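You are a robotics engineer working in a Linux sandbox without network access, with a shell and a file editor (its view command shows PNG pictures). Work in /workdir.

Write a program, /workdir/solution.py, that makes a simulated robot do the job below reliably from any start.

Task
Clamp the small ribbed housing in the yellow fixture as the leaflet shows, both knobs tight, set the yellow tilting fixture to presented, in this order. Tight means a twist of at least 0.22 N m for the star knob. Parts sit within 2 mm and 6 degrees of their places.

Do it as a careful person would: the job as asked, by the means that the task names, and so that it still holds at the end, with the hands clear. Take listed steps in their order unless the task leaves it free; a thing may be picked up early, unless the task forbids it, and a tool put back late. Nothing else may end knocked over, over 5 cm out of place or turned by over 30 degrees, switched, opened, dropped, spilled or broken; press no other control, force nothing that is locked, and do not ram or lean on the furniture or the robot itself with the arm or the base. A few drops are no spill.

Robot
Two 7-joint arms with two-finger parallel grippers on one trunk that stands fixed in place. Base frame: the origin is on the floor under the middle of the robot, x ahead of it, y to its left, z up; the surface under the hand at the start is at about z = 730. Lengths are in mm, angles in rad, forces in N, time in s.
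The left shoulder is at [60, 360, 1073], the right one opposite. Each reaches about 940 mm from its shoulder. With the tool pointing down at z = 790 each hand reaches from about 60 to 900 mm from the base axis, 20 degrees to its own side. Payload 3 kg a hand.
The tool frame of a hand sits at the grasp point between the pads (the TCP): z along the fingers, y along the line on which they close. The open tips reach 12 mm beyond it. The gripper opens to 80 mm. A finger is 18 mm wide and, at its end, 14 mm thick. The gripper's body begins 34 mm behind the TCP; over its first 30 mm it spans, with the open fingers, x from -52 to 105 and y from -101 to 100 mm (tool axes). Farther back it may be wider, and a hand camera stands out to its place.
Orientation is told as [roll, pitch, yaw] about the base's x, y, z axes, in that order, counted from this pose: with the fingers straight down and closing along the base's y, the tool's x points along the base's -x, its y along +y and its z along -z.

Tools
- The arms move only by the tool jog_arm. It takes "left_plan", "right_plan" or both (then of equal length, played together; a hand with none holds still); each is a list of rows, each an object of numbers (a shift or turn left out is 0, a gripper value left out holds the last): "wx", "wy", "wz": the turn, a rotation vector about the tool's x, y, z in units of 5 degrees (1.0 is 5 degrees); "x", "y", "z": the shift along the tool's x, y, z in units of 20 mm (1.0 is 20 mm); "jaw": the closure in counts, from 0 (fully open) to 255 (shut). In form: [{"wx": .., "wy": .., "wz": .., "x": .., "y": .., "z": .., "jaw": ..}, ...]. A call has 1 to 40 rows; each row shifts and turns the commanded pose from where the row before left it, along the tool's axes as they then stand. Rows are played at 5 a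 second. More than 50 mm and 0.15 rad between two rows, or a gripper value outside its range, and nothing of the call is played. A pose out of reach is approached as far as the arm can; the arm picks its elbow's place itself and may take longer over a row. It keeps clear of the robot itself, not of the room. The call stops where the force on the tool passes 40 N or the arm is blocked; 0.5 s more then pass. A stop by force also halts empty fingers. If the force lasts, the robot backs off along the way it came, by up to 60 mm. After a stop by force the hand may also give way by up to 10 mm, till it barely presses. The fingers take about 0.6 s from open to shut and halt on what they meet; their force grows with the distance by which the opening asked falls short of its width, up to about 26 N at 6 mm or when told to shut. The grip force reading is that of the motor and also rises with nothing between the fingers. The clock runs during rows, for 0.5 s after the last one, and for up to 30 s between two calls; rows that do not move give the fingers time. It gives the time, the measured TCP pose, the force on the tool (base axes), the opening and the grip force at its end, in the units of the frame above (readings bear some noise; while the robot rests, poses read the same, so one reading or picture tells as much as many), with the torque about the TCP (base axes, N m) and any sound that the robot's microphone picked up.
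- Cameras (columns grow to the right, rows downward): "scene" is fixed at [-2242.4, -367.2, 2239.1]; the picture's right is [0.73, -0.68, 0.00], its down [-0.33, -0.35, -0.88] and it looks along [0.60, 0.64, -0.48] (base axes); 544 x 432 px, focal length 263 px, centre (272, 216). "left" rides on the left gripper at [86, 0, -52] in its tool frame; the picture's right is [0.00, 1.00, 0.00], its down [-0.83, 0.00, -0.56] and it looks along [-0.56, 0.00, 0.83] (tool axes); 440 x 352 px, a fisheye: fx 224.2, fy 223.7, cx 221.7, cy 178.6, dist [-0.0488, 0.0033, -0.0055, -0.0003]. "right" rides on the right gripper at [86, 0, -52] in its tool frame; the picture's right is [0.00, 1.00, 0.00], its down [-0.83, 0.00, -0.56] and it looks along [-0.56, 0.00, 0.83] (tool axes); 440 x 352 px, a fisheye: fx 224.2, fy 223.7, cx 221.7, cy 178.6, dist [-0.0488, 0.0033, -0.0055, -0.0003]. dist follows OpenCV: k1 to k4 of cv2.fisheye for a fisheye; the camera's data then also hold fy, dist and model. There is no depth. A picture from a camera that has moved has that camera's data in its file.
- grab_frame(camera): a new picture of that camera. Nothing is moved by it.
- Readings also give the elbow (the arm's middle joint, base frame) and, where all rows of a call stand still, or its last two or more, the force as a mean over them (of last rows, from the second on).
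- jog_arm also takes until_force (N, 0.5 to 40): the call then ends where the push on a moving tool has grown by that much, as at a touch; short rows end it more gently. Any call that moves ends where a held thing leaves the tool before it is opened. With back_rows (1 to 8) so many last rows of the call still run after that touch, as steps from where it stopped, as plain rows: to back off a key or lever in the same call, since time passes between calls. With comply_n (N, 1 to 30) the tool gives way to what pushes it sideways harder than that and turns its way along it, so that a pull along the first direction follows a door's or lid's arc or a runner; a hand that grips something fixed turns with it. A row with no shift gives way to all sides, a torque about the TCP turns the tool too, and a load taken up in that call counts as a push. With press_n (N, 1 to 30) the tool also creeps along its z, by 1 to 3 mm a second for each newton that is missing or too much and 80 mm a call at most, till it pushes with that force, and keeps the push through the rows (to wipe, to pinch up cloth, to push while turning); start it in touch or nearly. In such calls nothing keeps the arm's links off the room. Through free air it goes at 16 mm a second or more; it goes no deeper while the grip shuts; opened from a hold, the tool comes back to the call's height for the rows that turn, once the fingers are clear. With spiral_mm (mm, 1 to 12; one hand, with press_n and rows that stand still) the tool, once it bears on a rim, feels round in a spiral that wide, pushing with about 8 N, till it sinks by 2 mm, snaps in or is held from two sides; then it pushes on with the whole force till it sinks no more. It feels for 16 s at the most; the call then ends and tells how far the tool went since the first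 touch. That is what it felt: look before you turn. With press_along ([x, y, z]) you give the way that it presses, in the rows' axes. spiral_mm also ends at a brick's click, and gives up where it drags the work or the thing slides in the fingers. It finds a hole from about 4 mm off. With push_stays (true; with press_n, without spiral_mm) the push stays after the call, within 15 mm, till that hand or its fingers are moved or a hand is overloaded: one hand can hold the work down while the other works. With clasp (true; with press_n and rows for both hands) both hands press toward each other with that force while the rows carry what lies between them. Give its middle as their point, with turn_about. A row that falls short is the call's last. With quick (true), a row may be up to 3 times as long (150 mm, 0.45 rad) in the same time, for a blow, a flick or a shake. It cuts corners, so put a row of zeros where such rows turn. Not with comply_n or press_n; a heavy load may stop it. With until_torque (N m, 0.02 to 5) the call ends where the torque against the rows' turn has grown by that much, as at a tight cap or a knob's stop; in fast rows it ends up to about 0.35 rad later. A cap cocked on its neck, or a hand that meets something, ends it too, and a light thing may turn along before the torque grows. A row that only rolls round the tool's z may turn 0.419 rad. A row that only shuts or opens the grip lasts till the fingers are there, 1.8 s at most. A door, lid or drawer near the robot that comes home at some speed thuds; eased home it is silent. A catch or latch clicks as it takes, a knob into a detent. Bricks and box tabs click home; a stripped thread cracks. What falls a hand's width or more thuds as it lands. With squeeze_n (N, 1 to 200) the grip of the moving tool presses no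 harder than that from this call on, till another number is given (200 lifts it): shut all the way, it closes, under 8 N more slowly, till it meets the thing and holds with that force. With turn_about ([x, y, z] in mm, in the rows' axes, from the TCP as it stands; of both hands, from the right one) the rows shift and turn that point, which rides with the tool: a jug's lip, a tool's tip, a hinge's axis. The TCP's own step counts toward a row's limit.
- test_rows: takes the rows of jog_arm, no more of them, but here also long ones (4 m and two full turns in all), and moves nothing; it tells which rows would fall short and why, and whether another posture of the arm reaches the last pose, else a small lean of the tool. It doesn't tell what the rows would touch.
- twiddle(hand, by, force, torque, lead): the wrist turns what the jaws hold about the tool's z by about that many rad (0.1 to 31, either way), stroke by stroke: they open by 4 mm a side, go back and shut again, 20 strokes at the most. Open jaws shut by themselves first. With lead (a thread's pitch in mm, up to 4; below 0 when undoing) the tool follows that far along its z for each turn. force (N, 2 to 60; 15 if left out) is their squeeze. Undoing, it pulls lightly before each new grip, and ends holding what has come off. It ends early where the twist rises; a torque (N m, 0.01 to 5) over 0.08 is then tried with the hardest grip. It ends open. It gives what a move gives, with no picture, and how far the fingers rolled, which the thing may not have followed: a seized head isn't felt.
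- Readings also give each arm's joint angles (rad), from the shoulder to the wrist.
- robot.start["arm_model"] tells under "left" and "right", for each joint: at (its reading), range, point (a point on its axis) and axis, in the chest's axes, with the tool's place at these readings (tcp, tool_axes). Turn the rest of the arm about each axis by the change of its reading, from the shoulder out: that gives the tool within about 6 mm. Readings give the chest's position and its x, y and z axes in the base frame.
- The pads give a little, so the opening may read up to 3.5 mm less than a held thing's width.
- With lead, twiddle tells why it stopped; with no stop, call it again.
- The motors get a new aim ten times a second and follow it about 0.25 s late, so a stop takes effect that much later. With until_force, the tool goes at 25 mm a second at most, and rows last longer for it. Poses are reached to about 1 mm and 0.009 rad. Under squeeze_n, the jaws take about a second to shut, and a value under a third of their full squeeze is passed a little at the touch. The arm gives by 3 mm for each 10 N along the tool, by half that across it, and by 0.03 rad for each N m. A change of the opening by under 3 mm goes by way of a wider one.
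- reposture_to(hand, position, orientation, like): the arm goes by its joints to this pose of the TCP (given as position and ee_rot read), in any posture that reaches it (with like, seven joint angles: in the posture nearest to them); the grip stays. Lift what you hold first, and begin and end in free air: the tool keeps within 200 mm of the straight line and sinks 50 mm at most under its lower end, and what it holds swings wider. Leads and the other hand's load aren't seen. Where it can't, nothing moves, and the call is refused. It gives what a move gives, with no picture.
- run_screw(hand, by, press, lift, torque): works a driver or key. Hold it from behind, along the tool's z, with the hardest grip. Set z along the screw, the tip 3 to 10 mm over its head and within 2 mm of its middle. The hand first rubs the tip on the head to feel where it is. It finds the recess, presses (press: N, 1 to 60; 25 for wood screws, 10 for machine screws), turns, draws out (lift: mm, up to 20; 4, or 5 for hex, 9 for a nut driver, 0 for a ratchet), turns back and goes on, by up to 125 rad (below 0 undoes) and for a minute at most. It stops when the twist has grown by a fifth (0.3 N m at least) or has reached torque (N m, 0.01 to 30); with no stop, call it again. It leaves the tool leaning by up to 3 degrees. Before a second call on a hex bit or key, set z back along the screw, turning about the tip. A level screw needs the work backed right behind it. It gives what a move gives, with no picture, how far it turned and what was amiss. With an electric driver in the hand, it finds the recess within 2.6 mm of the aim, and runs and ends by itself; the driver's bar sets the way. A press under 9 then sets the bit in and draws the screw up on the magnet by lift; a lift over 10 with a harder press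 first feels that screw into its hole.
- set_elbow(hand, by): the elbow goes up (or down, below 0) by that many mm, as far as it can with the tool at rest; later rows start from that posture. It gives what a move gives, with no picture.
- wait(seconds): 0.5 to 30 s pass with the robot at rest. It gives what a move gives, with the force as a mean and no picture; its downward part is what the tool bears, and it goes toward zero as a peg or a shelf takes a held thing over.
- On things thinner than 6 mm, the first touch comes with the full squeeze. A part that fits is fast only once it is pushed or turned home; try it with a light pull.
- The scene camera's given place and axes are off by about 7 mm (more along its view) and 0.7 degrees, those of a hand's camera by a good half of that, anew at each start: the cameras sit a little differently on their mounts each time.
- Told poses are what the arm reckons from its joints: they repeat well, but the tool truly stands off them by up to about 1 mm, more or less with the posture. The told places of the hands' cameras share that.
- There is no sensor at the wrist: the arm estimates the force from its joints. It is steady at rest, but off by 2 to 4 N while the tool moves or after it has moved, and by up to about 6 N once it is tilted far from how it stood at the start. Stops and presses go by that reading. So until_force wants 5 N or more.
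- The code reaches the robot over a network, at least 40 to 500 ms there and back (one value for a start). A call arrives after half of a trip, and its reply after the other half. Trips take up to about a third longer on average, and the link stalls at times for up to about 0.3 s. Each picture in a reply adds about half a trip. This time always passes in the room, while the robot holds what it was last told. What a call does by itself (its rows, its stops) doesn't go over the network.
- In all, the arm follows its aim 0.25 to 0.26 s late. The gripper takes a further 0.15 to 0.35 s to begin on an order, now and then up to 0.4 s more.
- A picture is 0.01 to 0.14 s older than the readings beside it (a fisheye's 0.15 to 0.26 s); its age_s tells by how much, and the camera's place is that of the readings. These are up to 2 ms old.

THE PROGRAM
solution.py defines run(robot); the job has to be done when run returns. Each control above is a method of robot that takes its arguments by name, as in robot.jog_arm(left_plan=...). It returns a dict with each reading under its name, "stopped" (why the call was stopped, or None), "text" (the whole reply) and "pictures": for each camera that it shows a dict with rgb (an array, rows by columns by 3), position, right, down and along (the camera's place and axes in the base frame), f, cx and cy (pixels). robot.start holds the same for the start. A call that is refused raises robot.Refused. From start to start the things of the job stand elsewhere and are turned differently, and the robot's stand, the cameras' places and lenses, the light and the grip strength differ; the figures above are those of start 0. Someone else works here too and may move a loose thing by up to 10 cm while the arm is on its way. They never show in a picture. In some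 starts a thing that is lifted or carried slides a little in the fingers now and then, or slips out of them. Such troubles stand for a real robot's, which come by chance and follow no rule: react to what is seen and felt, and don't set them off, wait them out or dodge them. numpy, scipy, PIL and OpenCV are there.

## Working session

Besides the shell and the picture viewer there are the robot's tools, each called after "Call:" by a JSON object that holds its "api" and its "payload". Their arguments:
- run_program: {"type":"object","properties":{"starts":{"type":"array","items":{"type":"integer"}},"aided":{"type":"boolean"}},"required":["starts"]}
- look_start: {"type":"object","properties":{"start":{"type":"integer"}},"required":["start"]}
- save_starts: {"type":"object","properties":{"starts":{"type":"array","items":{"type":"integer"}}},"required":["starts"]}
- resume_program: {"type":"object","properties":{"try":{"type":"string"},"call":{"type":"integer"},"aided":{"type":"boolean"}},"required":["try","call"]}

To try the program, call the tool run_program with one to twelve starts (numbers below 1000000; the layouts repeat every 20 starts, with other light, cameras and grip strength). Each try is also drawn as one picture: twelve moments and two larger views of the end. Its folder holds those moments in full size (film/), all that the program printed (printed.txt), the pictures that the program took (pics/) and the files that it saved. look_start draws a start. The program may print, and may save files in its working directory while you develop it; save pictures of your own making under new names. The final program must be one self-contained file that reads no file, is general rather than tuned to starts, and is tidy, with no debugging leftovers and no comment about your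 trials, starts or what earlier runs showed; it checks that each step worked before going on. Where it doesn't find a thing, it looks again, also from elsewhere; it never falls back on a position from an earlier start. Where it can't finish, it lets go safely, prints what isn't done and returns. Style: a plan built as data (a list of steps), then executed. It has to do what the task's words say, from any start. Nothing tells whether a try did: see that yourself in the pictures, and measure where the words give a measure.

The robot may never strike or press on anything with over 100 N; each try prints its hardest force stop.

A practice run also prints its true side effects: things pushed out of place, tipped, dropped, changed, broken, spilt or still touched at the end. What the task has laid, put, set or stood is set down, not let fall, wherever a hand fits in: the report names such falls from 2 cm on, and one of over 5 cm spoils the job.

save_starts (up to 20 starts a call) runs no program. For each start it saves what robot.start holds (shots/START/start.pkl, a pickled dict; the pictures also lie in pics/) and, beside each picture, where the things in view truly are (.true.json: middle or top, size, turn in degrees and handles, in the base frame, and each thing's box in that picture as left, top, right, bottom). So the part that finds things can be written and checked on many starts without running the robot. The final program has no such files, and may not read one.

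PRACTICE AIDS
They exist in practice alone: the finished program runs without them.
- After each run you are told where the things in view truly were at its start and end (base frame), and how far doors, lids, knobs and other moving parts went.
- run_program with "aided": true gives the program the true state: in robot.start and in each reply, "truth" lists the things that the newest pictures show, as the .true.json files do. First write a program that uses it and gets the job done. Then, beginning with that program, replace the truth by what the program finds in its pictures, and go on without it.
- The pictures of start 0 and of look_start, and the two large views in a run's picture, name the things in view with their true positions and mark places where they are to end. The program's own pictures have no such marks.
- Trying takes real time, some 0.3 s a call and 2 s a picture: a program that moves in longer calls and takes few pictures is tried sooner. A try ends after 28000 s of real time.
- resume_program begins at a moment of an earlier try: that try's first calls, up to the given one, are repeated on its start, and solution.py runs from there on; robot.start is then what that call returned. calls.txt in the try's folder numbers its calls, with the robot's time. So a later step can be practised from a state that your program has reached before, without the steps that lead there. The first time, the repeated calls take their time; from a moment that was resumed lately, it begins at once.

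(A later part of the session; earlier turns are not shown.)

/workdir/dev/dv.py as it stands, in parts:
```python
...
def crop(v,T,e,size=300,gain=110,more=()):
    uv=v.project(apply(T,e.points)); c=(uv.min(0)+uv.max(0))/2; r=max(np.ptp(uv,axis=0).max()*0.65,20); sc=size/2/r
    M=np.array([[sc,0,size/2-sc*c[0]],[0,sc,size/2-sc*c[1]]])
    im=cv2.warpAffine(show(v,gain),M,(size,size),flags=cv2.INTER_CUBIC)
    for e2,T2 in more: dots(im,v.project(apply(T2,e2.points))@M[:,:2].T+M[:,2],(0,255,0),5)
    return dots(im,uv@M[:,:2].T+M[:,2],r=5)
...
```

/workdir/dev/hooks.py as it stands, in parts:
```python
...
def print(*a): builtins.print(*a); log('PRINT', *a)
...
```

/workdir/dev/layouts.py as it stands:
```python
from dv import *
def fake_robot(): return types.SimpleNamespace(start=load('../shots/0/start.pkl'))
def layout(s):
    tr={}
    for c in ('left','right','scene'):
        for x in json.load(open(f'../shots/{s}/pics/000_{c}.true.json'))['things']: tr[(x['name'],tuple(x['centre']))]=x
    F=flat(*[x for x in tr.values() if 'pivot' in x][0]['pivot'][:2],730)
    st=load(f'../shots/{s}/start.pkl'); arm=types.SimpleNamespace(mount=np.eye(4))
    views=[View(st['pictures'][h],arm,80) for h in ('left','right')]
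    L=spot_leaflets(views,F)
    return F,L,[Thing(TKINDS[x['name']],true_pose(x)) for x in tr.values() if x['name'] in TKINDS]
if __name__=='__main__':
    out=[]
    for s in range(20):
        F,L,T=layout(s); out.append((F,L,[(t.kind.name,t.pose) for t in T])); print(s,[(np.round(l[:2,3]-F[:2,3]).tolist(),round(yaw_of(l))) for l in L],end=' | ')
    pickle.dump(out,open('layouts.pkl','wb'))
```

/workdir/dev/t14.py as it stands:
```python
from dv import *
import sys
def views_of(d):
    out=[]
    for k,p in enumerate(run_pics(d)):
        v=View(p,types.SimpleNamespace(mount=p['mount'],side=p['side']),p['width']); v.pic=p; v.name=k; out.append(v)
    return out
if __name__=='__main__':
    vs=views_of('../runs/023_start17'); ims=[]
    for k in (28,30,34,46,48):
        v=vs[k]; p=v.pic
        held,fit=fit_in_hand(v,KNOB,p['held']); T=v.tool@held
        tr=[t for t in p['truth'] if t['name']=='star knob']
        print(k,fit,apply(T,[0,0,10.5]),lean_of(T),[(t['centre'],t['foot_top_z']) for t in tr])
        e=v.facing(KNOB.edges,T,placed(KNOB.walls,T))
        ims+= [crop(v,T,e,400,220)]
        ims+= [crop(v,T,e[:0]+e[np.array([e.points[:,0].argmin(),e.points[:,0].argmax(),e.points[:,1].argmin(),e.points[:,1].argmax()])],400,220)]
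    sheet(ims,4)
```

```bash
cd /workdir/dev; cat src/80_job.py
```

```text
# ---------------------------------------------------------------- the job

PARKING = {"left": tool_at(420, 440, 1100), "right": tool_at(420, -440, 1100)}
SURVEY_REACH, MOST_ATTEMPTS = 520.0, 14
KNOB_OPENING, KNOB_GRIP = 52.0, KNOB_TIGHT + 21.0
TURNS_TO_CONTACT = (KNOB_STARTED - KNOB_TIGHT) / THREAD_PITCH
# Torques to try in turn, each for so many turns at most; weak fingers slip before the first.
TIGHTENING = ((0.48, 1.6), (0.38, 0.8), (0.3, 0.8))


class Job:
    """The steps of the job. Each raises Trouble if it fails, and can then be tried again."""

    def __init__(self, robot):
        self.robot = robot
        self.arms = [Arm(robot, side) for side in SHOULDERS]
        self.bench = Bench()
        self.load = None
        self.touched = None
        self.calibrated = set()
        self.rounds = 0
        self.attempts, self.turns = Counter(), Counter()
        self.tilt = 0.0

    # ------------------------------------------------------------ moving about

    def move(self, arm, goal, width=None, then=()):
        """Go round all that is known to a pose, setting the jaws on the way."""
        balls = [hand_balls(round(arm.width)), hand_balls(round(width or arm.width))]
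        if self.load and self.load.arm is arm:
            balls += [box.balls(11) for box in placed(self.load.thing.kind.boxes, self.load.held)]
        balls, boxes = np.vstack(balls), self.bench.boxes()
        way = route(arm, arm.pose, goal, balls, boxes)
        if way is None or not arm.could_follow([*way, *then]):
            raise Trouble(f"the {arm.side} arm finds no way to its goal")

        def leg(end):
            cramped = arm.clearances(arm.path([arm.pose, end], 10.0), balls, boxes).min() < CRAMPED
            arm.go(end, **(dict(step=5, until_force=1.5 * TOUCH) if cramped else {}))

        first, halfway, last, _ = way
        leg(first)
        if width is not None and abs(arm.width - width) > 2:
            arm.set_jaws(width)
        arm.go(halfway, last)
        if arm.clearances([goal, *then], np.empty((0, 4)), boxes).min() < FAR:
            arm.raise_elbow()
        leg(goal)

    def park(self, but=None):
        for arm in self.arms:
            if arm is not but and apart(arm.pose, PARKING[arm.side])[0] > 20:
                self.move(arm, PARKING[arm.side])

    def hover(self, arm, pose, width=None, height=HOVER):
        """Come to rest over a pose; if the arm cannot, it shuns that pose from then on."""
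        self.park(but=arm)
        try:
            self.move(arm, raised(pose, height), width, [pose])
        except Slip:
            raise
        except Trouble:
            arm.shunned.append(pose)
            raise

    def descend(self, arm, pose):
        if arm.feel(pose) > 3:
            arm.shunned.append(pose)
            raise Trouble(f"the {arm.side} hand met something on its way down")

    def let_go(self, arm):
        arm.set_jaws(release_width(arm.width))
        self.load = None
        arm.go(raised(arm.pose, HOVER), step=15)

    def recover(self):
        """After a trouble: set down what is held, let go of what is fixed, and see what is where."""
        if self.load and self.load.arm.width > 3:
            self.lay_aside()
        self.load = None
        for arm in self.arms:
            if arm.width > 3 and arm.read("gripper_force") > 8:
                arm.set_jaws(release_width(arm.width))
        if self.touched:
            grasp, self.touched = self.touched, None
            self.look_for(grasp.arm, grasp.thing.kind, grasp.arm.pose)

    # ------------------------------------------------------------ looking about

    def looks_from(self, arm, poses):
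        """Pictures from those of some poses that the arm can come to."""
        self.park(but=arm)
        views = []
        for pose in map(arm.drawn_in, poses):
            if (arm.clearances([pose], hand_balls(FULLY_OPEN), self.bench.boxes())[0] > 5
                    and succeeds(self.move, arm, pose, FULLY_OPEN)):
                views.append(arm.look())
        return views

    def overviews(self, arm):
        """Poses high over the arm's half of the table; they differ from round to round."""
        side = np.sign(arm.shoulder[1])
        x, z, pitch = ((0, 320, 25), (-130, 270, 20), (10, 250, 10))[self.rounds % 3]
        return [self.bench.fixture @ tool_at(x, side * y, z, 0, pitch) for y in (290, 50)]

    def find_fixture(self):
        views = [View(self.robot.start["pictures"][arm.side], arm, arm.width) for arm in self.arms]
        for arm, y in itertools.product(self.arms, (400, 150)):
            if spot_fixture(views) is None:
                arm.go(tool_at(560, np.sign(arm.shoulder[1]) * y, 1150, 0, 10))
                views.append(arm.look())
        self.bench.fixture = spot_fixture(views)
        if self.bench.fixture is None:
            raise Trouble("the fixture is not to be seen")
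        self.bench.leaflets = spot_leaflets(views, self.bench.fixture)

    def calibrate(self, arm, views):
        """Learn how an arm's camera sits on its mount. Returns the pictures taken for it."""
        side, fixture = np.sign(arm.shoulder[1]), self.bench.fixture
        places = ((-10, 165, 0), (0, 215, side * 55), (0, 215, -side * 90))
        close = self.looks_from(arm, [fixture @ tool_at(x, 0, z, yaw) for x, z, yaw in places])
        mount, fixture, support = fit_cameras(views + close, fixture)
        if support < 0.6 or len(views + close) < 4:
            raise Trouble(f"the {arm.side} camera's pictures do not fit the fixture")
        arm.mount, self.bench.fixture = mount, fixture
        self.calibrated.add(arm)
        return close

    def survey(self):
        """Look over the whole table with both hands. Returns the pictures."""
        bench, views = self.bench, []
        arms = sorted(self.arms, key=lambda arm: -apart(arm.pose, PARKING[arm.side])[0])
        tours = [(arm, self.overviews(arm)) for arm in arms]
        self.rounds += 1
        for arm, poses in tours:
            own = self.looks_from(arm, poses)
            views += own if arm in self.calibrated else own + self.calibrate(arm, own)
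        bench.leaflets = spot_leaflets(views, bench.fixture) or bench.leaflets
        bench.loose = [thing for thing in bench.loose if thing.kind.righting]
        bench.notice(views, bench.fixture, SURVEY_REACH)
        return views

    def examine(self, kind, views, around, reach):
        """While a part is missing, look closely at what else the pictures show on the table."""
        bench, chart = self.bench, Chart.around(around, reach, 2.0)
        for spot in strangers(views, chart, bench.fixture, bench.boxes(), radius_of(kind)):
            if bench.lacks(kind):
                arm = min(self.arms, key=lambda arm: np.linalg.norm(arm.shoulder - spot))
                close = self.looks_from(arm, viewpoints(arm, spot, bench.boxes()))
                thing = identify(close, kind.name, spot, bench.boxes())
                bench.loose += [thing] if thing else []

    def look_for(self, arm, kind, place):
        """Look round a place for a part that has gone astray there."""
        above = [tool_at(*place[:2, 3], TABLE + height, yaw, 20)
                 for height, yaw in ((210, 0), (300, -np.sign(arm.shoulder[1]) * 60))]
        self.examine(kind, self.looks_from(arm, above), place, 200)

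    # ------------------------------------------------------------ handling parts

    def install(self, seat):
        """Bring a part to its seat, by way of a better place on the table if need be."""
        while seat.name not in self.bench.seated:
            self.attempts[seat.name] += 1
            if self.attempts[seat.name] > MOST_ATTEMPTS:
                raise Trouble(f"{seat.name} has not come to its seat")
            if self.bench.lacks(seat.kind):
                self.examine(seat.kind, self.survey(), self.bench.fixture, SURVEY_REACH)
            carry = easiest_carry(self.arms, self.bench, seat)
            if carry is None:
                self.bench.loose = []
                for arm in self.arms:
                    arm.shunned.clear()
                raise Trouble(f"no {seat.kind.name} is in sight and within reach")
            grasp = self.approach(carry)
            if grasp is None:
                continue
            if len(carry.trail):
                self.drag(grasp, carry.trail)
            else:
                self.take(grasp)
                place = carry.destination @ inverse(carry.grasp.held) @ grasp.held
                if carry.seated:
                    self.insert(seat, place)
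                else:
                    self.lay_down(place, shove=True)
            self.touched = None

    def approach(self, carry):
        """Hover over a part and look. Returns the grasp on it as seen, or None if the plan is stale."""
        grasp, arm, planned = carry.grasp, carry.grasp.arm, carry.grasp.thing
        self.hover(arm, tool_pose(grasp), grasp.opening)
        thing = self.bench.look_again(arm.look(), planned)
        if thing is None:
            if self.bench.lacks(planned.kind):
                self.look_for(arm, planned.kind, planned.pose)
            return None
        if len(carry.trail):
            return grasp._replace(thing=thing) if distance_between(thing.pose, planned.pose) < 3 else None
        pose = thing.pose @ inverse(grasp.held)
        if thing.kind is KNOB:
            pose = shifted(tool_pose(grasp), (thing.pose - planned.pose)[:3, 3])
        room = arm.clearances(arm.path([raised(pose, HOVER), pose], 15.0), hand_balls(grasp.opening),
                              self.bench.boxes(without=thing))
        if room.min() < 0.5 or not arm.reaches(pose, slack=10.0):
            return None
        return grasp._replace(thing=thing, held=inverse(pose) @ thing.pose)

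    def touch(self, grasp):
        """Note that a part is about to be disturbed, so that its place is no longer known."""
        self.bench.forget(grasp.thing)
        self.touched = grasp

    def drag(self, grasp, trail):
        """Draw a part along the table with a fingertip, from the hover."""
        arm = grasp.arm
        self.touch(grasp)
        self.descend(arm, raised(trail[0], 5))
        arm.feel(raised(trail[0], -9), step=3)
        depth = arm.measured()[2, 3] - trail[0, 2, 3] - DRAG_PRESS
        if depth < -5 - DRAG_PRESS:
            arm.shunned.append(trail[0])
            raise Trouble(f"the {arm.side} fingertip misses the {grasp.thing.kind.name}")
        arm.glide(*raised(trail, depth), until_force=3 * TOUCH)
        arm.go(raised(arm.pose, HOVER), step=15)
        self.look_for(arm, grasp.thing.kind, arm.pose)

    def take(self, grasp):
        """Grip a part from the hover, and lift it."""
        arm, pose = grasp.arm, tool_pose(grasp)
        self.touch(grasp)
        arm.go(raised(pose, HOVER - 8))
        self.descend(arm, pose)
        width = arm.set_jaws(0)
        if not (-5 < width - grasp.grip.width < 2.5 if grasp.grip.square else width > 6):
            arm.shunned.append(pose)
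            raise Trouble(f"the {arm.side} hand closed to {width:.0f} mm on the {grasp.thing.kind.name}")
        self.load = grasp
        arm.go(raised(pose, HOVER), step=15)

    def measure_load(self):
        """See how the part sits in the fingers. Returns the picture."""
        arm, kind = self.load.arm, self.load.thing.kind
        view = arm.look()
        if arm.play([{}]) or arm.width < 3:
            raise Slip(f"the {kind.name} slipped from the {arm.side} hand")
        held, fit = fit_in_hand(view, kind, self.load.held)
        if fit.support < 0.3:
            raise Trouble(f"the {kind.name} sits oddly in the {arm.side} hand")
        self.load = self.load._replace(held=held)
        return view

    def lay_down(self, place, shove=False):
        """Set the held part on the table; a fallen one may then be shoved over."""
        arm, kind = self.load.arm, self.load.thing.kind
        pose = place @ inverse(self.load.held)
        self.hover(arm, pose)
        if arm.feel(raised(pose, -8)) > 28:
            arm.shunned.append(pose)
            raise Trouble(f"the place for the {kind.name} is not free")
        if shove and kind.righting and kind.righting.shove:
            arm.set_jaws(kind.righting.opening)
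            self.load = None
            shifts = apply(flat(0, 0, 0, yaw_of(place)), [(0, y, z) for y, z in kind.righting.shove])
            arm.go(*(shifted(arm.pose, shift + UP) for shift in shifts), step=5)
        self.let_go(arm)
        if kind.righting:
            self.look_for(arm, kind, place)
        else:
            self.bench.notice([arm.look()], place, 150)

    def lay_aside(self):
        """Set the held part down on a free spot or, failing that, where it came from."""
        boxes = self.bench.boxes()
        spots = free_spots(self.arms, self.bench.fixture, boxes)[:8]
        places = [flat(*spot, yaw) for spot in spots for yaw in range(0, 360, 30)]
        ways = carries([self.load], places, boxes, False, 1) if places else []
        if not (ways and succeeds(self.lay_down, ways[0].destination)) and self.load:
            self.lay_down(flat(*self.load.thing.pose[:2, 3], TABLE, yaw_of(self.load.thing.pose)))

    def aim(self, seat, place):
        """Bring the held part just over its seat, by sight. Returns its seated pose as seen."""
        arm, in_fixture = self.load.arm, inverse(self.bench.fixture) @ place
        for _ in range(3):
            view = self.measure_load()
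            carried = arm.pose @ self.load.held
            place = self.bench.fixture_in(view, [Thing(seat.kind, carried)]) @ in_fixture
            if seat.kind is KNOB:
                place = place @ flat(0, 0, 0, yaw_of(inverse(place) @ carried))
            distance, angle = apart(carried, raised(place, seat.lead + 6))
            arm.go(raised(place, seat.lead + 6) @ inverse(self.load.held), step=10)
            if distance < 1.5 and angle < 1.5:
                break
        return place

    def insert(self, seat, place):
        """Carry the held part to its seat, slide it home, and let go; take it back if it sits badly."""
        arm = self.load.arm
        self.measure_load()
        self.hover(arm, place @ inverse(self.load.held), height=seat.lead + 16)
        for _ in range(3):
            seen = self.aim(seat, place)
            if arm.slide_on(seen @ inverse(self.load.held)):
                break
            arm.go(raised(seen, seat.lead + 10) @ inverse(self.load.held), step=10)
        else:
            raise Trouble(f"{seat.name} does not slide home")
        grasp = self.load._replace(thing=Thing(seat.kind, arm.pose @ self.load.held))
        origin = self.load.thing
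        self.let_go(arm)
        if not self.sits(arm, seat, flat(*place[:3, 3], yaw_of(seen))):
            self.hover(arm, tool_pose(grasp), release_width(grasp.grip.width))
            self.take(grasp)
            self.load = self.load._replace(thing=origin)
            raise Trouble(f"{seat.name} does not sit as it should")

    def sits(self, arm, seat, place):
        """Whether a part is seen on its seat, from where the hand is or else from other sides."""
        if not self.bench.shows_seated(arm.look(), Thing(seat.kind, place)):
            poses = [tool_at(*place[:2, 3], TABLE + 210, yaw) for yaw in (-40, 40)]
            if not any(self.bench.shows_seated(view, Thing(seat.kind, place))
                       for view in self.looks_from(arm, poses)):
                return False
        self.bench.seated[seat.name] = Thing(seat.kind, place)
        return True

    # ------------------------------------------------------------ turning the knobs

    def free_yaws(self, seat):
        """The arm that can turn a knob in the longest strokes, and its range of yaw there."""
        x, y, _ = apply(self.bench.fixture, seat.place)
        yaws = np.arange(-240, 241, 5)
        poses = np.array([tool_at(x, y, TABLE + KNOB_GRIP, yaw) for yaw in yaws])
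        boxes = fixture_boxes(self.bench.fixture) + [box for pose in self.bench.leaflets for box in placed(LEAFLET, pose)]
        ranges = []
        for arm in self.arms:
            free = approach_gaps(arm, poses, KNOB_OPENING, boxes) >= 6
            for is_free, group in itertools.groupby(zip(free, yaws), key=lambda pair: pair[0]):
                run = [yaw for _, yaw in group]
                if is_free:
                    middle = poses[np.searchsorted(yaws, np.median(run))]
                    ranges.append((min(run[-1] - run[0], 210) - arm.stretch(middle) / 10, arm, run[0], run[-1]))
        if not ranges:
            raise Trouble(f"no hand has room to turn {seat.name}")
        _, arm, low, high = max(ranges, key=lambda entry: entry[0])
        spare = max(high - low - 210, 0) / 2
        return arm, low + spare, high - spare

    def wind(self, seat, goal, torque, rate):
        """Turn a knob clockwise, stroke by stroke, till it has made so many turns in all.

        Ends sooner, and then returns True, if a fresh grip cannot move it on with this torque.
        """
        arm, low, high = self.free_yaws(seat)
        over = flat(*seat.place[:2], 0)
        pose = tool_at(*(self.bench.fixture @ over)[:2, 3], TABLE + KNOB_GRIP, high)
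        self.hover(arm, pose, KNOB_OPENING, 30)
        self.descend(arm, shifted(pose, ((self.bench.fixture_in(arm.look()) - self.bench.fixture) @ over)[:3, 3]))
        firm = False
        for _ in range(60):
            left = 360 * (goal - self.turns[seat.name])
            if firm or left < 10:
                break
            arm.roll(arm.coordinates(arm.pose)[6] - high, 20, jaws=KNOB_OPENING)
            if abs(arm.set_jaws(0) - 32) > 5:
                del self.bench.seated[seat.name], self.turns[seat.name]
                raise Trouble(f"the {arm.side} hand does not find {seat.name}")
            stopped = arm.roll(min(high - low, left), rate, until_torque=torque)
            turned = high - arm.coordinates(arm.pose)[6]
            self.turns[seat.name] += turned / 360
            firm = "torque" in (stopped or "") and turned < 10
        self.let_go(arm)
        return firm

    def run_down(self, seat):
        """Screw a knob down till it nearly bears on its strap; put it on again if it has come off."""
        self.install(seat)
        self.wind(seat, TURNS_TO_CONTACT - 0.3, 0.35, 20)

    def tighten(self, seat):
        if seat.name not in self.bench.seated:
            self.run_down(seat)
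        if not any(self.wind(seat, self.turns[seat.name] + turns, torque, 4)
                   for torque, turns in TIGHTENING):
            raise Trouble(f"{seat.name} does not come tight")
        place = self.bench.fixture @ flat(*seat.place[:2], KNOB_TIGHT)
        if not self.sits(self.free_yaws(seat)[0], seat, place):
            raise Trouble(f"{seat.name} is not seen down on its strap")

    # ------------------------------------------------------------ tilting

    def present(self):
        """Pull the lever toward the robot, up to its stop."""
        fixture = self.bench.fixture

        def on_lever(angle, lean, back=0):
            return fixture @ lever(angle) @ tool_at(0, 0, LEVER_GRIP, 0, lean) @ frame((0, 0, -back))

        arm = min(self.arms, key=lambda arm: arm.stretch(on_lever(0, 0)))
        lean = next((lean for lean in (-10, -20, -30)
                     if arm.reaches(on_lever(self.tilt, lean, HOVER), slack=-15.0)), -40)
        arc = [on_lever(angle, lean) for angle in np.linspace(self.tilt, LEVER_TRAVEL, 17)]
        self.park(but=arm)
        self.move(arm, on_lever(self.tilt, lean, HOVER), 50, arc)
        self.descend(arm, arc[0])
        if abs(arm.set_jaws(0) - 22) > 4:
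            raise Trouble(f"the {arm.side} hand does not find the lever")
        arm.go(*arc[1:])
        arm.glide(on_lever(LEVER_TRAVEL + 2, lean), step=2, until_force=TOUCH)
        arm.set_jaws(50)
        arm.go(on_lever(LEVER_TRAVEL, lean, 85), step=15)
        arm.go(raised(arm.pose, 80))
        views = self.looks_from(arm, [fixture @ tool_at(-90, y, 290, 0, 5) for y in (-60, 30)])
        self.tilt = tilt_seen(views, fixture)
        if self.tilt < LEVER_TRAVEL - 3:
            raise Trouble(f"the fixture is tilted by only {self.tilt:.0f} degrees")
```

```bash
cd /workdir; cat dev/hooks.py; ls runs | tail -15; grep -n -i "blocked" runs/040_start*/log.txt | cut -c1-260 | head -20
```

```text
import pickle, time, builtins
_n = [0]; TAG = ['v', None]; _log = open('log.txt', 'w'); _T = [0, 0]
np.set_printoptions(precision=2, suppress=True, linewidth=200)
def log(*a): _log.write(f'[{_T[1]} {_T[0]:.0f}s] ' + ' '.join(map(str, a)) + '\n'); _log.flush()
def print(*a): builtins.print(*a); log('PRINT', *a)
def _p(T): return f'{np.round(T[:3,3]).astype(int).tolist()}y{yaw_of(T):.0f}'
def _tp(T): return f'{np.round(T[:3,3]).astype(int).tolist()}y{yaw_of(T@POINTING_DOWN):.0f}t{180-lean_of(T):.0f}'
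_T0 = {}; LIMIT = [1400]
_call = Arm.call
def _c(self, control, **a):
    r = _call(self, control, **a); _T[0] = r.get('t', _T[0]); _T[1] += 1
    if _T[0] and _T[0] - _T0.setdefault('t', _T[0]) > LIMIT[0]: log('ABORT'); raise SystemExit('time limit')
    if r.get('stopped'): log('  stop', self.side, r['stopped'].split(':')[-1][:50], np.round(self.read('position')).tolist(), 'F', self.read('contact_force'), 'T', self.read('torque'), 'w', self.width)
    for line in r['text'].splitlines():
        if not line.startswith(('left', 'right', 'chest', 'head', 't:', 'stopped', 'truth', 'stops so', 'hardest press')) and control != 'grab_frame': log('  TEXT', line[:150])
    return r
Arm.call = _c
_cf = Arm.could_follow
def _c2(self, poses):
    _T[1] += 1; r = _cf(self, poses)
    if not r: log('  cannot follow', self.side, [_tp(p) for p in poses[:5]])
    return r
Arm.could_follow = _c2
_look = Arm.look
def _save(self):
    view = _look(self); rep = self.reading
    pic = dict(rep['pictures'][self.side], side=self.side, width=self.width, truth=rep.get('truth'), tag=TAG[0], note=TAG[1], mount=self.mount, t=rep['t'], fixture=JOB[0].bench.fixture, held=JOB[0].load and JOB[0].load.held, kind=JOB[0].load and JOB[0].load.thing.kind.name, seated={k: t.pose for k, t in JOB[0].bench.seated.items()}, leaflets=JOB[0].bench.leaflets)
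    pickle.dump(pic, open(f'p{_n[0]:03d}.pkl', 'wb')); view.name = _n[0]; _n[0] += 1
    log('  pic', view.name, TAG[0], self.side, _tp(self.pose))
    return view
Arm.look = _save
JOB = []
_init = Job.__init__
def _i(self, robot): _init(self, robot); JOB.append(self)
Job.__init__ = _i
def _wrap(owner, name, after=None, before=None, tag=True):
    f = owner[name] if isinstance(owner, dict) else getattr(owner, name)
    def g(*a, **k):
        old = TAG[0]
        if tag: TAG[0] = name
        if before: log(name, before(*a, **k))
        t0 = time.process_time()
        try: r = f(*a, **k)
        finally: TAG[0] = old
        if after: log('  ' + name, after(r, *a, **k), f'({time.process_time()-t0:.1f})' if time.process_time() - t0 > 1 else '')
        return r
    if isinstance(owner, dict): owner[name] = g
    else:
        setattr(owner, name, g)
        for i, s in enumerate(PLAN):
            if s.action is f: PLAN[i] = s._replace(action=g)
G = globals()
def _k(kind): return kind.name + str([k is kind for k in KINDS].index(True))
def _carry(c, *a):
    if c is None: return 'None'
    g = c.grasp
    return f"{_k(g.thing.kind)} {_p(g.thing.pose)} {g.arm.side} {_tp(g.thing.pose@inverse(g.held))} {g.grip and tuple(g.grip)} open {g.opening} -> {'seat' if c.seated else 'drag' if len(c.trail) else 'stage'} {_p(c.destination)} cost {c.cost:.1f}"
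_wrap(G, 'easiest_carry', _carry, tag=False)
_wrap(G, 'fit_in_hand', lambda r, *a: f'{r[1].values} sup {r[1].support:.2f} n {r[1].count}', tag=False)
_fn = fit_near; _best = []
def fit_near(v, e, *a, **k):
    r = _fn(v, e, *a, **k)
    if e is KNOB.edges and TAG[0] == 'sits':
        _best.append(r)
        if len(_best) < 6: return r
        b = max(_best, key=lambda r: r[1].support); _best.clear()
    else: b = r
    log(f"  fit_near {'fixture' if e is FIXTURE_EDGES else 'part'} {b[1].values} sup {b[1].support:.2f} n {b[1].count}")
    return r
_wrap(G, 'fit_cameras', lambda r, *a: f'{r[0][:3,3]} {turn_of(r[0])} F {r[1][:3,3]} {yaw_of(r[1]):.2f} sup {r[2]:.2f}', tag=False)
_wrap(G, 'spot_leaflets', lambda r, *a: [_p(l) for l in r], tag=False)
_wrap(Bench, 'notice', lambda r, b, *a: ' '.join(t.kind.name[0] + _p(t.pose) for t in b.loose), tag=False)
_wrap(Arm, 'feel', lambda r, *a, **k: f'left {r:.1f}', tag=False)
_wrap(G, 'identify', lambda r, *a: r and (_k(r.kind), _p(r.pose)), tag=False)
_wrap(G, 'strangers', lambda r, *a: [s[:2].round().tolist() for s in r], tag=False)
_wrap(G, 'tilt_seen', lambda r, *a: r, tag=False)
_sj = Arm.set_jaws; _G = []
def _s(self, w):
    r = _sj(self, w)
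    if w == 0 and TAG[0] not in ('run_down', 'tighten'): log('  grip', self.side, r, self.read('gripper_force'))
    return r
Arm.set_jaws = _s
_re = Arm.raise_elbow
def _r(self):
    e = self.read('elbow'); j = self.read('joint angles')[4]; _re(self); log('  elbow', e, j, '->', self.read('elbow'), self.read('joint angles')[4])
Arm.raise_elbow = _r
_wrap(Job, 'free_yaws', lambda r, *a: (r[0].side, *r[1:]), tag=False)
_wrap(Job, 'wind', lambda r, j, seat, *a: f'{r} turns {j.turns[seat.name]:.2f} {a}', tag=False)
for _name in ('install', 'run_down', 'tighten'): _wrap(Job, _name, before=lambda j, s, *a: s.name)
for _name in ('survey', 'look_for', 'approach', 'drag', 'take', 'lay_down', 'aim', 'insert', 'sits', 'examine', 'lay_aside', 'present', 'recover'):
    if hasattr(Job, _name): _wrap(Job, _name, before=lambda *a, **k: '')
039_start92
039_start95
039_start96
040_start0
040_start1
040_start21
040_start22
040_start23
040_start24
040_start25
040_start27
040_start29
040_start51
040_start53
040_start58
runs/040_start22/log.txt:209:[283 449s]   stop left  the arm was blocked; the commanded pose is now th [383.0, 9.0, 952.0] F [ 1.   1.7 -1.6] T [-0.31  0.26  0.14] w 80.0
runs/040_start22/log.txt:212:[284 451s] PRINT   trouble: the left arm was stopped: stopped in row 13 (left hand): the arm was blocked; the commanded pose is now the measured one
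runs/040_start22/log.txt:213:[286 452s]   stop left  the arm was blocked (upper arm on something outsi [384.0, 9.0, 935.0] F [-1.3  2.6 -0.3] T [-0.33  0.16 -0.06] w 80.0
runs/040_start22/log.txt:216:[287 454s] PRINT   trouble: the left arm was stopped: stopped in row 3 (left hand): the arm was blocked (upper arm on something outside); the commanded pose is now the measured one
runs/040_start22/log.txt:221:[293 465s]   stop left  the arm was blocked (forearm on something outside [384.0, 6.0, 825.0] F [ 1.8  2.6 -0.6] T [-0.4   0.4  -0.03] w 0.0
runs/040_start22/log.txt:224:[294 466s] TROUBLE the left arm was stopped: stopped in row 4 (left hand): the arm was blocked (forearm on something outside); the commanded pose is now the measured one
runs/040_start22/log.txt:227:[296 469s]   stop left  the arm was blocked (forearm on something outside [381.0, 6.0, 823.0] F [ 1.4  0.7 -1. ] T [-0.25  0.19  0.05] w 0.0
runs/040_start22/log.txt:229:[297 470s] TROUBLE the left arm was stopped: stopped in row 4 (left hand): the arm was blocked (forearm on something outside); the commanded pose is now the measured one
runs/040_start22/log.txt:247:[314 491s]   stop left  the arm was blocked; the commanded pose is now th [394.0, -18.0, 819.0] F [-0.4  1.9  0.6] T [-0.35  0.05  0.08] w 0.0
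runs/040_start22/log.txt:249:[315 493s] TROUBLE the left arm was stopped: stopped in row 6 (left hand): the arm was blocked; the commanded pose is now the measured one
runs/040_start22/log.txt:252:[317 495s]   stop left  the arm was blocked (upper arm on something outsi [392.0, -16.0, 819.0] F [2.  1.6 1. ] T [-0.46  0.23  0.22] w 0.0
runs/040_start22/log.txt:255:[318 496s] TROUBLE the left arm was stopped: stopped in row 4 (left hand): the arm was blocked (upper arm on something outside); the commanded pose is now the measured one
runs/040_start25/log.txt:108:[158 258s]   stop left  the arm was blocked (forearm on something outside [419.0, 13.0, 862.0] F [ 2.1 -0.7  1.9] T [-0.02  0.27 -0.11] w 0.0
runs/040_start25/log.txt:111:[159 259s] TROUBLE the left arm was stopped: stopped in row 31 (left hand): the arm was blocked (forearm on something outside); the commanded pose is now the measured one
runs/040_start25/log.txt:184:[264 427s]   stop left  the arm was blocked (forearm on something outside [442.0, 106.0, 894.0] F [-1.3  1.1 -1. ] T [-0.21 -0.13 -0.09] w 79.6
runs/040_start25/log.txt:187:[265 429s] PRINT   trouble: the left arm was stopped: stopped in row 26 (left hand): the arm was blocked (forearm on something outside); the commanded pose is now the measured one
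runs/040_start25/log.txt:188:[267 430s]   stop left  the arm was blocked (forearm on something outside [444.0, 93.0, 886.0] F [1.2 1.5 0.2] T [-0.16  0.13 -0.08] w 79.6
runs/040_start25/log.txt:191:[268 431s] PRINT   trouble: the left arm was stopped: stopped in row 3 (left hand): the arm was blocked (forearm on something outside); the commanded pose is now the measured one
runs/040_start25/log.txt:235:[340 565s]   stop left  the arm was blocked (forearm on something outside [434.0, 108.0, 953.0] F [2.6 2.7 0. ] T [-0.17  0.23 -0.02] w 79.6
runs/040_start25/log.txt:238:[341 566s] PRINT   trouble: the left arm was stopped: stopped in row 12 (left hand): the arm was blocked (forearm on something outside); the commanded pose is now the measured one
```

```bash
cd /workdir; cat dev/x3.py; cat dev/t28.py; cat dev/t17.py | head -60
```

```text
LIMIT[0] = 640
def _truth(arm, near):
    ts = [t for t in (arm.reading.get('truth') or []) if t['name'] == 'star knob']
    t = min(ts, key=lambda t: np.hypot(*(np.array(t['centre'][:2]) - near[:2])), default=None)
    return t if t and np.hypot(*(np.array(t['centre'][:2]) - near[:2])) < 110 else None
def _tt(t): return t and (t['centre'], t.get('tilt'))
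def _do(job, carry):
    log('DO', _carry(carry))
    grasp = job.approach(carry)
    if grasp is None: return False
    if len(carry.trail): job.drag(grasp, carry.trail)
    else:
        job.take(grasp); job.lay_down(carry.destination @ inverse(carry.grasp.held) @ grasp.held, shove=True)
    job.touched = None
    return True
def experiment(job):
    b = job.bench; rng = np.random.default_rng(int(abs(b.fixture[0, 3]) * 1000) % 100000)
    far = lambda spot: [t for t in b.lying(KNOB)]
    spot = free_spots(job.arms, b.fixture, b.boxes())[0]
    best = min((c for t in b.lying(KNOB) for c in carries(grasps(job.arms, t, b.boxes(without=t)), [flat(*spot, y) for y in range(0, 360, 30)], b.boxes(without=t), False, 1)), key=lambda c: c.cost)
    other = [t for t in b.lying(KNOB) if t is not best.grasp.thing]
    for _ in range(3):
        if _do(job, best): break
        best = min((c for t in b.lying(KNOB) for c in carries(grasps(job.arms, t, b.boxes(without=t)), [flat(*spot, y) for y in range(0, 360, 30)], b.boxes(without=t), False, 1)), key=lambda c: c.cost)
    arm = best.grasp.arm; here = np.array(spot, float); n = 0; way = int(rng.integers(2))
    while True:
        mine = min(b.lying(KNOB), key=lambda t: np.linalg.norm(t.pose[:3, 3] - here), default=None)
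        if mine is None or np.linalg.norm(mine.pose[:3, 3] - here) > 150:
            log('LOST'); job.look_for(arm, KNOB, flat(*here)); n += 1
            if n > 3: return
            continue
        here = mine.pose[:3, 3].copy(); boxes = b.boxes(without=mine)
        t = _truth(arm, here); log('STATE', _k(mine.kind), _p(mine.pose), 'truth', _tt(t))
        try:
            if mine.kind.righting:
                way += 1
                opts = (strokes(job.arms, mine, boxes) if way % 2 and mine.kind.righting.strokes else []) or rightings(job.arms, mine, b.fixture, boxes)
                c = min(opts, key=lambda c: c.cost); arm = c.grasp.arm
                _do(job, c); here = c.destination[:3, 3].copy(); continue
            if rng.random() < 0.55:
                cfg = ('corner', float(rng.choice([0, 3, 6, 6, 8])), *((15, 15), (40, 20))[rng.integers(2)], float(rng.choice([0, 180, 180, 90])))
            else:
                cfg = ('edge', 0.0, float(rng.choice([12, 30])), float(rng.choice([0, 12, 12])), float(rng.choice([0, 25, 40])))
            kind, d, pitch, roll, phi = cfg; cands = []
            tip = Fingertip.__new__(Fingertip); tip.line = None if kind == 'corner' else 1
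            for yaw, sp, sr, sh in itertools.product(range(-120, 121, 15), (1,), (1, -1), (0, 180)):
                sl = np.array([[yaw, sp * pitch, sr * roll]], float); tip.point = raised(mine.pose, 21)[:3, 3]
                P = tip.poses(sl, np.zeros(3))[0]
                if kind == 'corner':
                    face = unit((apply(P, (0, 0, 12)) - tip.point) * [1, 1, 0]); h = apply(flat(0, 0, 0, phi), face)
                else: h = apply(flat(0, 0, 0, phi + sh), unit(P[:3, 1] * [1, 1, 0]))
                P = shifted(P, -d * h); trail = np.array([shifted(P, k * 8 * h) for k in range(5)])
                if approach_gaps(arm, trail[[0, -1]], 0, boxes, []).min() > 5: cands.append((np.linalg.norm(here + 32 * h - spot) + abs(yaw) / 8, trail, h, sl))
            if not cands: continue
            _, trail, h, sl = min(cands, key=lambda c: c[0])
            slope = float(np.degrees(np.arcsin(trail[0][2, 1] * np.sign(trail[0][:3, 1] @ h))))
            grasp = Grasp(0, arm, mine, None, inverse(trail[0]) @ mine.pose, 0)
            job.hover(arm, trail[0], 0, 30); seen = b.look_again(arm.look(), mine); t0 = _truth(arm, here)
            if seen is None or t0 is None or t0.get('tilt', 0) > 5:
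                log('NOT UPRIGHT', seen is not None, _tt(t0)); b.loose = [t for t in b.loose if np.linalg.norm(t.pose[:3, 3] - here) > 40]; job.look_for(arm, KNOB, flat(*here)); continue
            trail = shifted(trail, (seen.pose - mine.pose)[:3, 3]); job.touch(grasp._replace(thing=seen))
            job.descend(arm, raised(trail[0], 5)); arm.feel(raised(trail[0], -9), step=3)
            depth = arm.measured()[2, 3] - trail[0, 2, 3] - DRAG_PRESS
            arm.look(); t1 = _truth(arm, here)
            arm.glide(*raised(trail, depth), until_force=3 * TOUCH)
            arm.look(); t2 = _truth(arm, here); F = arm.read('contact_force')
            arm.go(raised(arm.pose, 45), step=15); arm.play([{}, {}]); v = arm.look(); t3 = _truth(arm, here)
            def rel(t): return t and (round(float((np.array(t['centre']) - t0['centre']) @ h)), round(float(np.cross(h, np.array(t['centre']) - t0['centre'])[2])), t.get('tilt'))
            log('RESULT', cfg, f'rise {slope:.0f} depth {depth + DRAG_PRESS:.1f} aim {seen.pose[:2,3]-t0["centre"][:2]} F {F}', rel(t1), rel(t2), rel(t3))
            job.touched = None; here = here + 32 * h
            if t3 and t3.get('tilt', 0) < 5: b.loose.append(Thing(KNOB, flat(*t3['centre'][:2], TABLE, t3['yaw'])))
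            else: job.look_for(arm, KNOB, flat(*here))
        except Trouble as e:
            log('TROUBLE', e); succeeds(job.recover)
def _x(job):
    try: experiment(job)
    except SystemExit: pass
    LIMIT[0] = 1e9
PLAN[2:] = [Step('x', _x)]
from layouts import *
from t17 import Fake
import sys
K={k.name:k for k in (HOUSING,STRAP,KNOB)}
def desc(c):
    g=c.grasp; T=tool_pose(g)
    return f"{g.arm.side[0]}{turn_of(flat(0,0,0,-yaw_of(T@POINTING_DOWN))@T@POINTING_DOWN)[1]:.0f}{'' if c.seated else 'S'}{'D'+str(np.round(c.destination[:2,3]-g.thing.pose[:2,3]).astype(int).tolist()) if len(c.trail) else '' if g.grip.square else 'x'}:{c.cost:.1f}"
def routed(c,b,seat):
    g=c.grasp; arm=g.arm; T=tool_pose(g); out=''
    if route(arm,PARKING[arm.side],raised(T,HOVER),np.vstack([hand_balls(80),hand_balls(round(g.opening))]),b.boxes()) is None: out+='!in'
    if not len(c.trail):
        balls=np.vstack([hand_balls(g.grip.width)]+[x.balls(11) for x in placed(g.thing.kind.boxes,g.held)])
        D=c.destination@inverse(g.held)
        if route(arm,raised(T,HOVER),raised(D,seat.lead+16 if c.seated else HOVER),balls,b.boxes(without=g.thing)) is None: out+='!carry'
        if route(arm,raised(D,HOVER),PARKING[arm.side],hand_balls(round(release_width(g.grip.width))),b.boxes(without=g.thing)) is None: out+='!out'
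    return out
def simulate(F,L,loose,seats=(ON_PINS,LEFT_STRAP,RIGHT_STRAP,LEFT_KNOB,RIGHT_KNOB)):
    arms=[Arm(Fake(),s) for s in SHOULDERS]; b=Bench(); b.fixture,b.leaflets,b.loose=F,L,loose; out=[]
    for seat in seats:
      for hop in range(4):
        c=easiest_carry(arms,b,seat)
        if c is None: out.append('NONE'); break
        out.append(desc(c)+routed(c,b,seat)); b.forget(c.grasp.thing)
        if c.seated: break
        b.loose.append(Thing(seat.kind,flat(*c.destination[:2,3],TABLE,yaw_of(c.destination))))
      b.seated[seat.name]=Thing(seat.kind,F@flat(*seat.place,-90))
    return out
if __name__=='__main__':
  for s,(F,L,T) in enumerate(load('layouts.pkl')):
    if len(sys.argv)>1 and str(s) not in sys.argv[1:]: continue
    t0=time.time(); print(s,*simulate(F,L,[Thing(K[n],p) for n,p in T]),round(time.time()-t0,1),flush=True)
from t14 import *
class Fake:
    Refused=RuntimeError
    def __init__(s):
        s.start={}
        for side in SHOULDERS:
            s.start.update({side+'_position':PARKING[side][:3,3],side+'_ee_rot':[0,0,0],side+'_gripper_width':80})
def bench_of(p):
    b=Bench(); b.fixture=p['fixture']; b.leaflets=p['leaflets']
    b.seated={k:Thing(HOUSING if 'hous' in k else STRAP if 'strap' in k else KNOB,T) for k,T in p['seated'].items()}
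    return b
if __name__=='__main__':
  for d,k in (('40',29),('49',35)):
    v=views_of('../runs/029_start'+d)[k]; p=v.pic; b=bench_of(p); arm=Arm(Fake(),p['side'])
    balls=np.vstack([hand_balls(33)]+[x.balls(11) for x in placed(KNOB.boxes,p['held'])])
    ps=np.array([raised(v.tool,h) for h in range(0,200,20)])
    print(arm.clearances(ps,balls,b.boxes()), arm.reaches(ps,10), arm.wrist(v.tool)[1])
    for i,box in enumerate(b.boxes()):
        c=arm.clearances(ps,balls,[box])
        if c.min()<8: print(i,box.extents,c)
```

```bash
cd /workdir; sed -n 92,112p runs/040_start25/log.txt | cut -c1-250; grep -n "elbow" runs/040_start25/log.txt | cut -c1-150 | head -30; sed -n 150,160p runs/040_start25/calls.txt | cut -c1-300; ls runs/040_start25 | grep -v "^p[0-9]"; ls runs/040_start25/film
```

```text
[133 206s]   pic 32 v right [394, -22, 761]y61t17
[136 209s]   pic 33 v right [394, -22, 806]y61t17
[136 209s] RESULT ('edge', 0.0, 12.0, 12.0, 40.0) rise 12 depth -0.5 aim [-0.32  0.12] F [-1.2  0.2  0.2] (14, -6, 8) (47, -7, 41) (47, -7, 41)
[136 209s] look_for 
[141 216s]   pic 34 look_for right [400, -17, 940]y-0t20
[144 220s]   pic 35 look_for right [401, -18, 1030]y60t20
[144 220s] examine 
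[144 220s]   strangers [[422.0, -21.0], [388.0, -9.0], [416.0, 15.0]] 
[147 224s]   pic 36 examine right [421, -20, 829]y0t0
[150 229s]   pic 37 examine right [423, -22, 830]y100t0
[153 233s]   pic 38 examine right [423, -21, 830]y-160t0
[153 233s]   identify ('knob10', '[412, -21, 730]y-169') (2.8)
[153 233s] STATE knob10 [412, -21, 730]y-169 truth ([416.0, -21.0, 743.0], 41)
[153 233s] DO knob10 [412, -21, 730]y-169 left [418, -27, 777]y179t38 None open 0 -> drag [412, -21, 730]y-169 cost 14.0
[153 233s] approach 
[157 249s]   grip left 0.0 26.7
[158 258s]   stop left  the arm was blocked (forearm on something outside [419.0, 13.0, 862.0] F [ 2.1 -0.7  1.9] T [-0.02  0.27 -0.11] w 0.0
[158 258s]   TEXT the left forearm leant on something, up to 19 N
[159 259s]   TEXT the left forearm leant on something, up to 12 N
[159 259s] TROUBLE the left arm was stopped: stopped in row 31 (left hand): the arm was blocked (forearm on something outside); the commanded pose is now the measured one
[159 259s] recover 
37:[63 112s]   elbow [ 309.  -404.2 1278.9] -0.464 -> [ 299.9 -356.1 1295.2] -0.185
150 229.0 s grab_frame
151 229.3 s test_rows
152 233.4 s jog_arm
153 233.6 s grab_frame
154 240.1 s test_rows
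155 247.0 s jog_arm
156 247.2 s test_rows
157 249.3 s jog_arm
158 257.9 s jog_arm
159 259.2 s jog_arm
160 259.7 s test_rows
calls.txt
film
film.png
log.txt
pics
printed.txt
solution.py
00_0s.png
01_25s.png
02_64s.png
03_96s.png
04_128s.png
05_165s.png
06_206s.png
07_266s.png
08_335s.png
09_437s.png
10_549s.png
11_646s.png
```

```bash
cd /workdir; python -c "
from PIL import Image
import sys
fs=['runs/040_start25/film/07_266s.png','runs/040_start25/film/09_437s.png','runs/040_start22/film/'+sorted(__import__('os').listdir('runs/040_start22/film'))[9],'runs/040_start25/film/00_0s.png']
ims=[Image.open(f).convert('RGB') for f in fs]; print([i.size for i in ims],fs)
w,h=ims[0].size
S=Image.new('RGB',(2*w,2*h))
for k,i in enumerate(ims): S.paste(i,((k%2)*w,(k//2)*h))
S.save('dev/a.png')
"
```

```text
[(640, 400), (640, 400), (640, 400), (640, 400)] ['runs/040_start25/film/07_266s.png', 'runs/040_start25/film/09_437s.png', 'runs/040_start22/film/09_430s.png', 'runs/040_start25/film/00_0s.png']
```

View /workdir/dev/a.png

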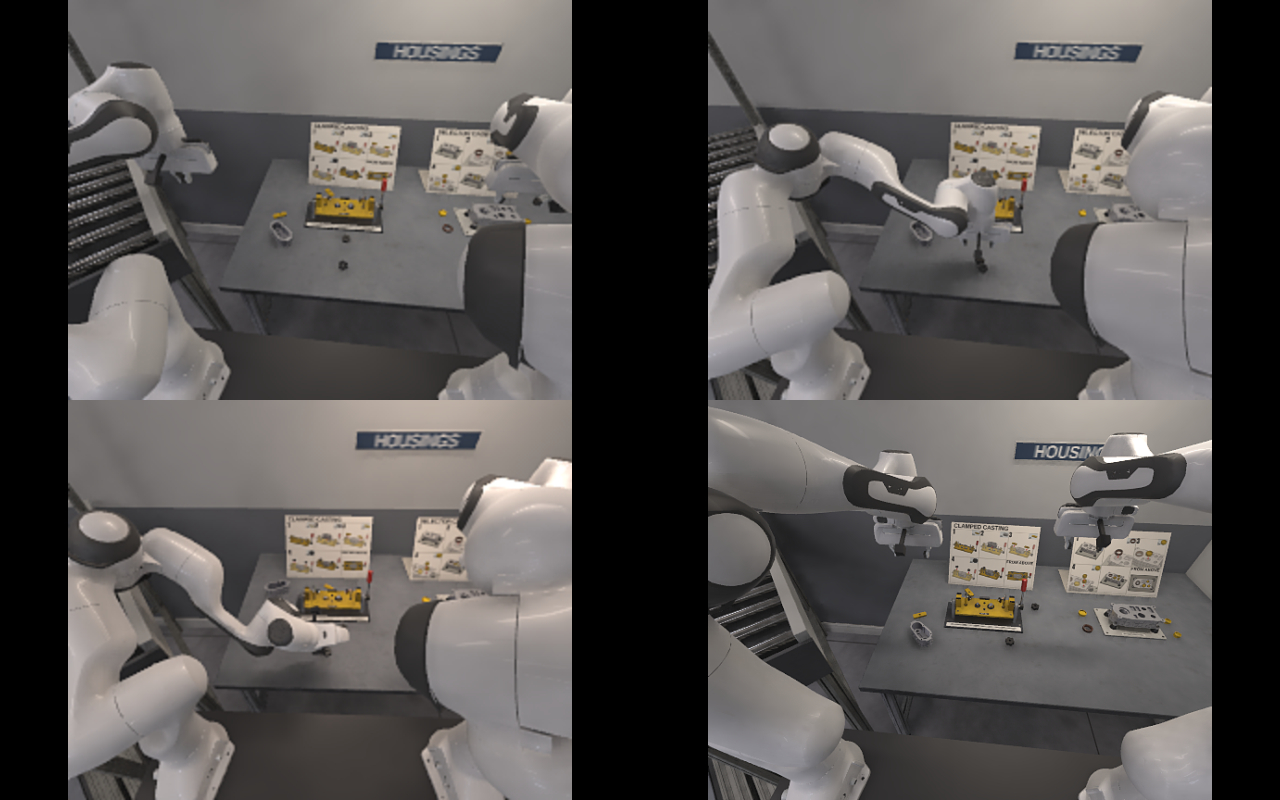

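```bash
cd /workdir; ls shots | head -40; python -c "
from PIL import Image
import glob
fs=sorted(glob.glob('shots/*/pics/*scene.png'),key=lambda f:int(f.split('/')[1]))[:12]
print(fs)
ims=[Image.open(f).convert('RGB').crop((130,90,430,330)).resize((450,360),Image.LANCZOS) for f in fs]
S=Image.new('RGB',(4*450,3*360))
for k,i in enumerate(ims): S.paste(i,((k%4)*450,(k//4)*360))
S.save('dev/a.png')
"
```

```text
0
1
10
11
12
13
14
15
16
17
18
19
2
3
4
5
6
7
8
9
['shots/0/pics/000_scene.png', 'shots/1/pics/000_scene.png', 'shots/2/pics/000_scene.png', 'shots/3/pics/000_scene.png', 'shots/4/pics/000_scene.png', 'shots/5/pics/000_scene.png', 'shots/6/pics/000_scene.png', 'shots/7/pics/000_scene.png', 'shots/8/pics/000_scene.png', 'shots/9/pics/000_scene.png', 'shots/10/pics/000_scene.png', 'shots/11/pics/000_scene.png']
```

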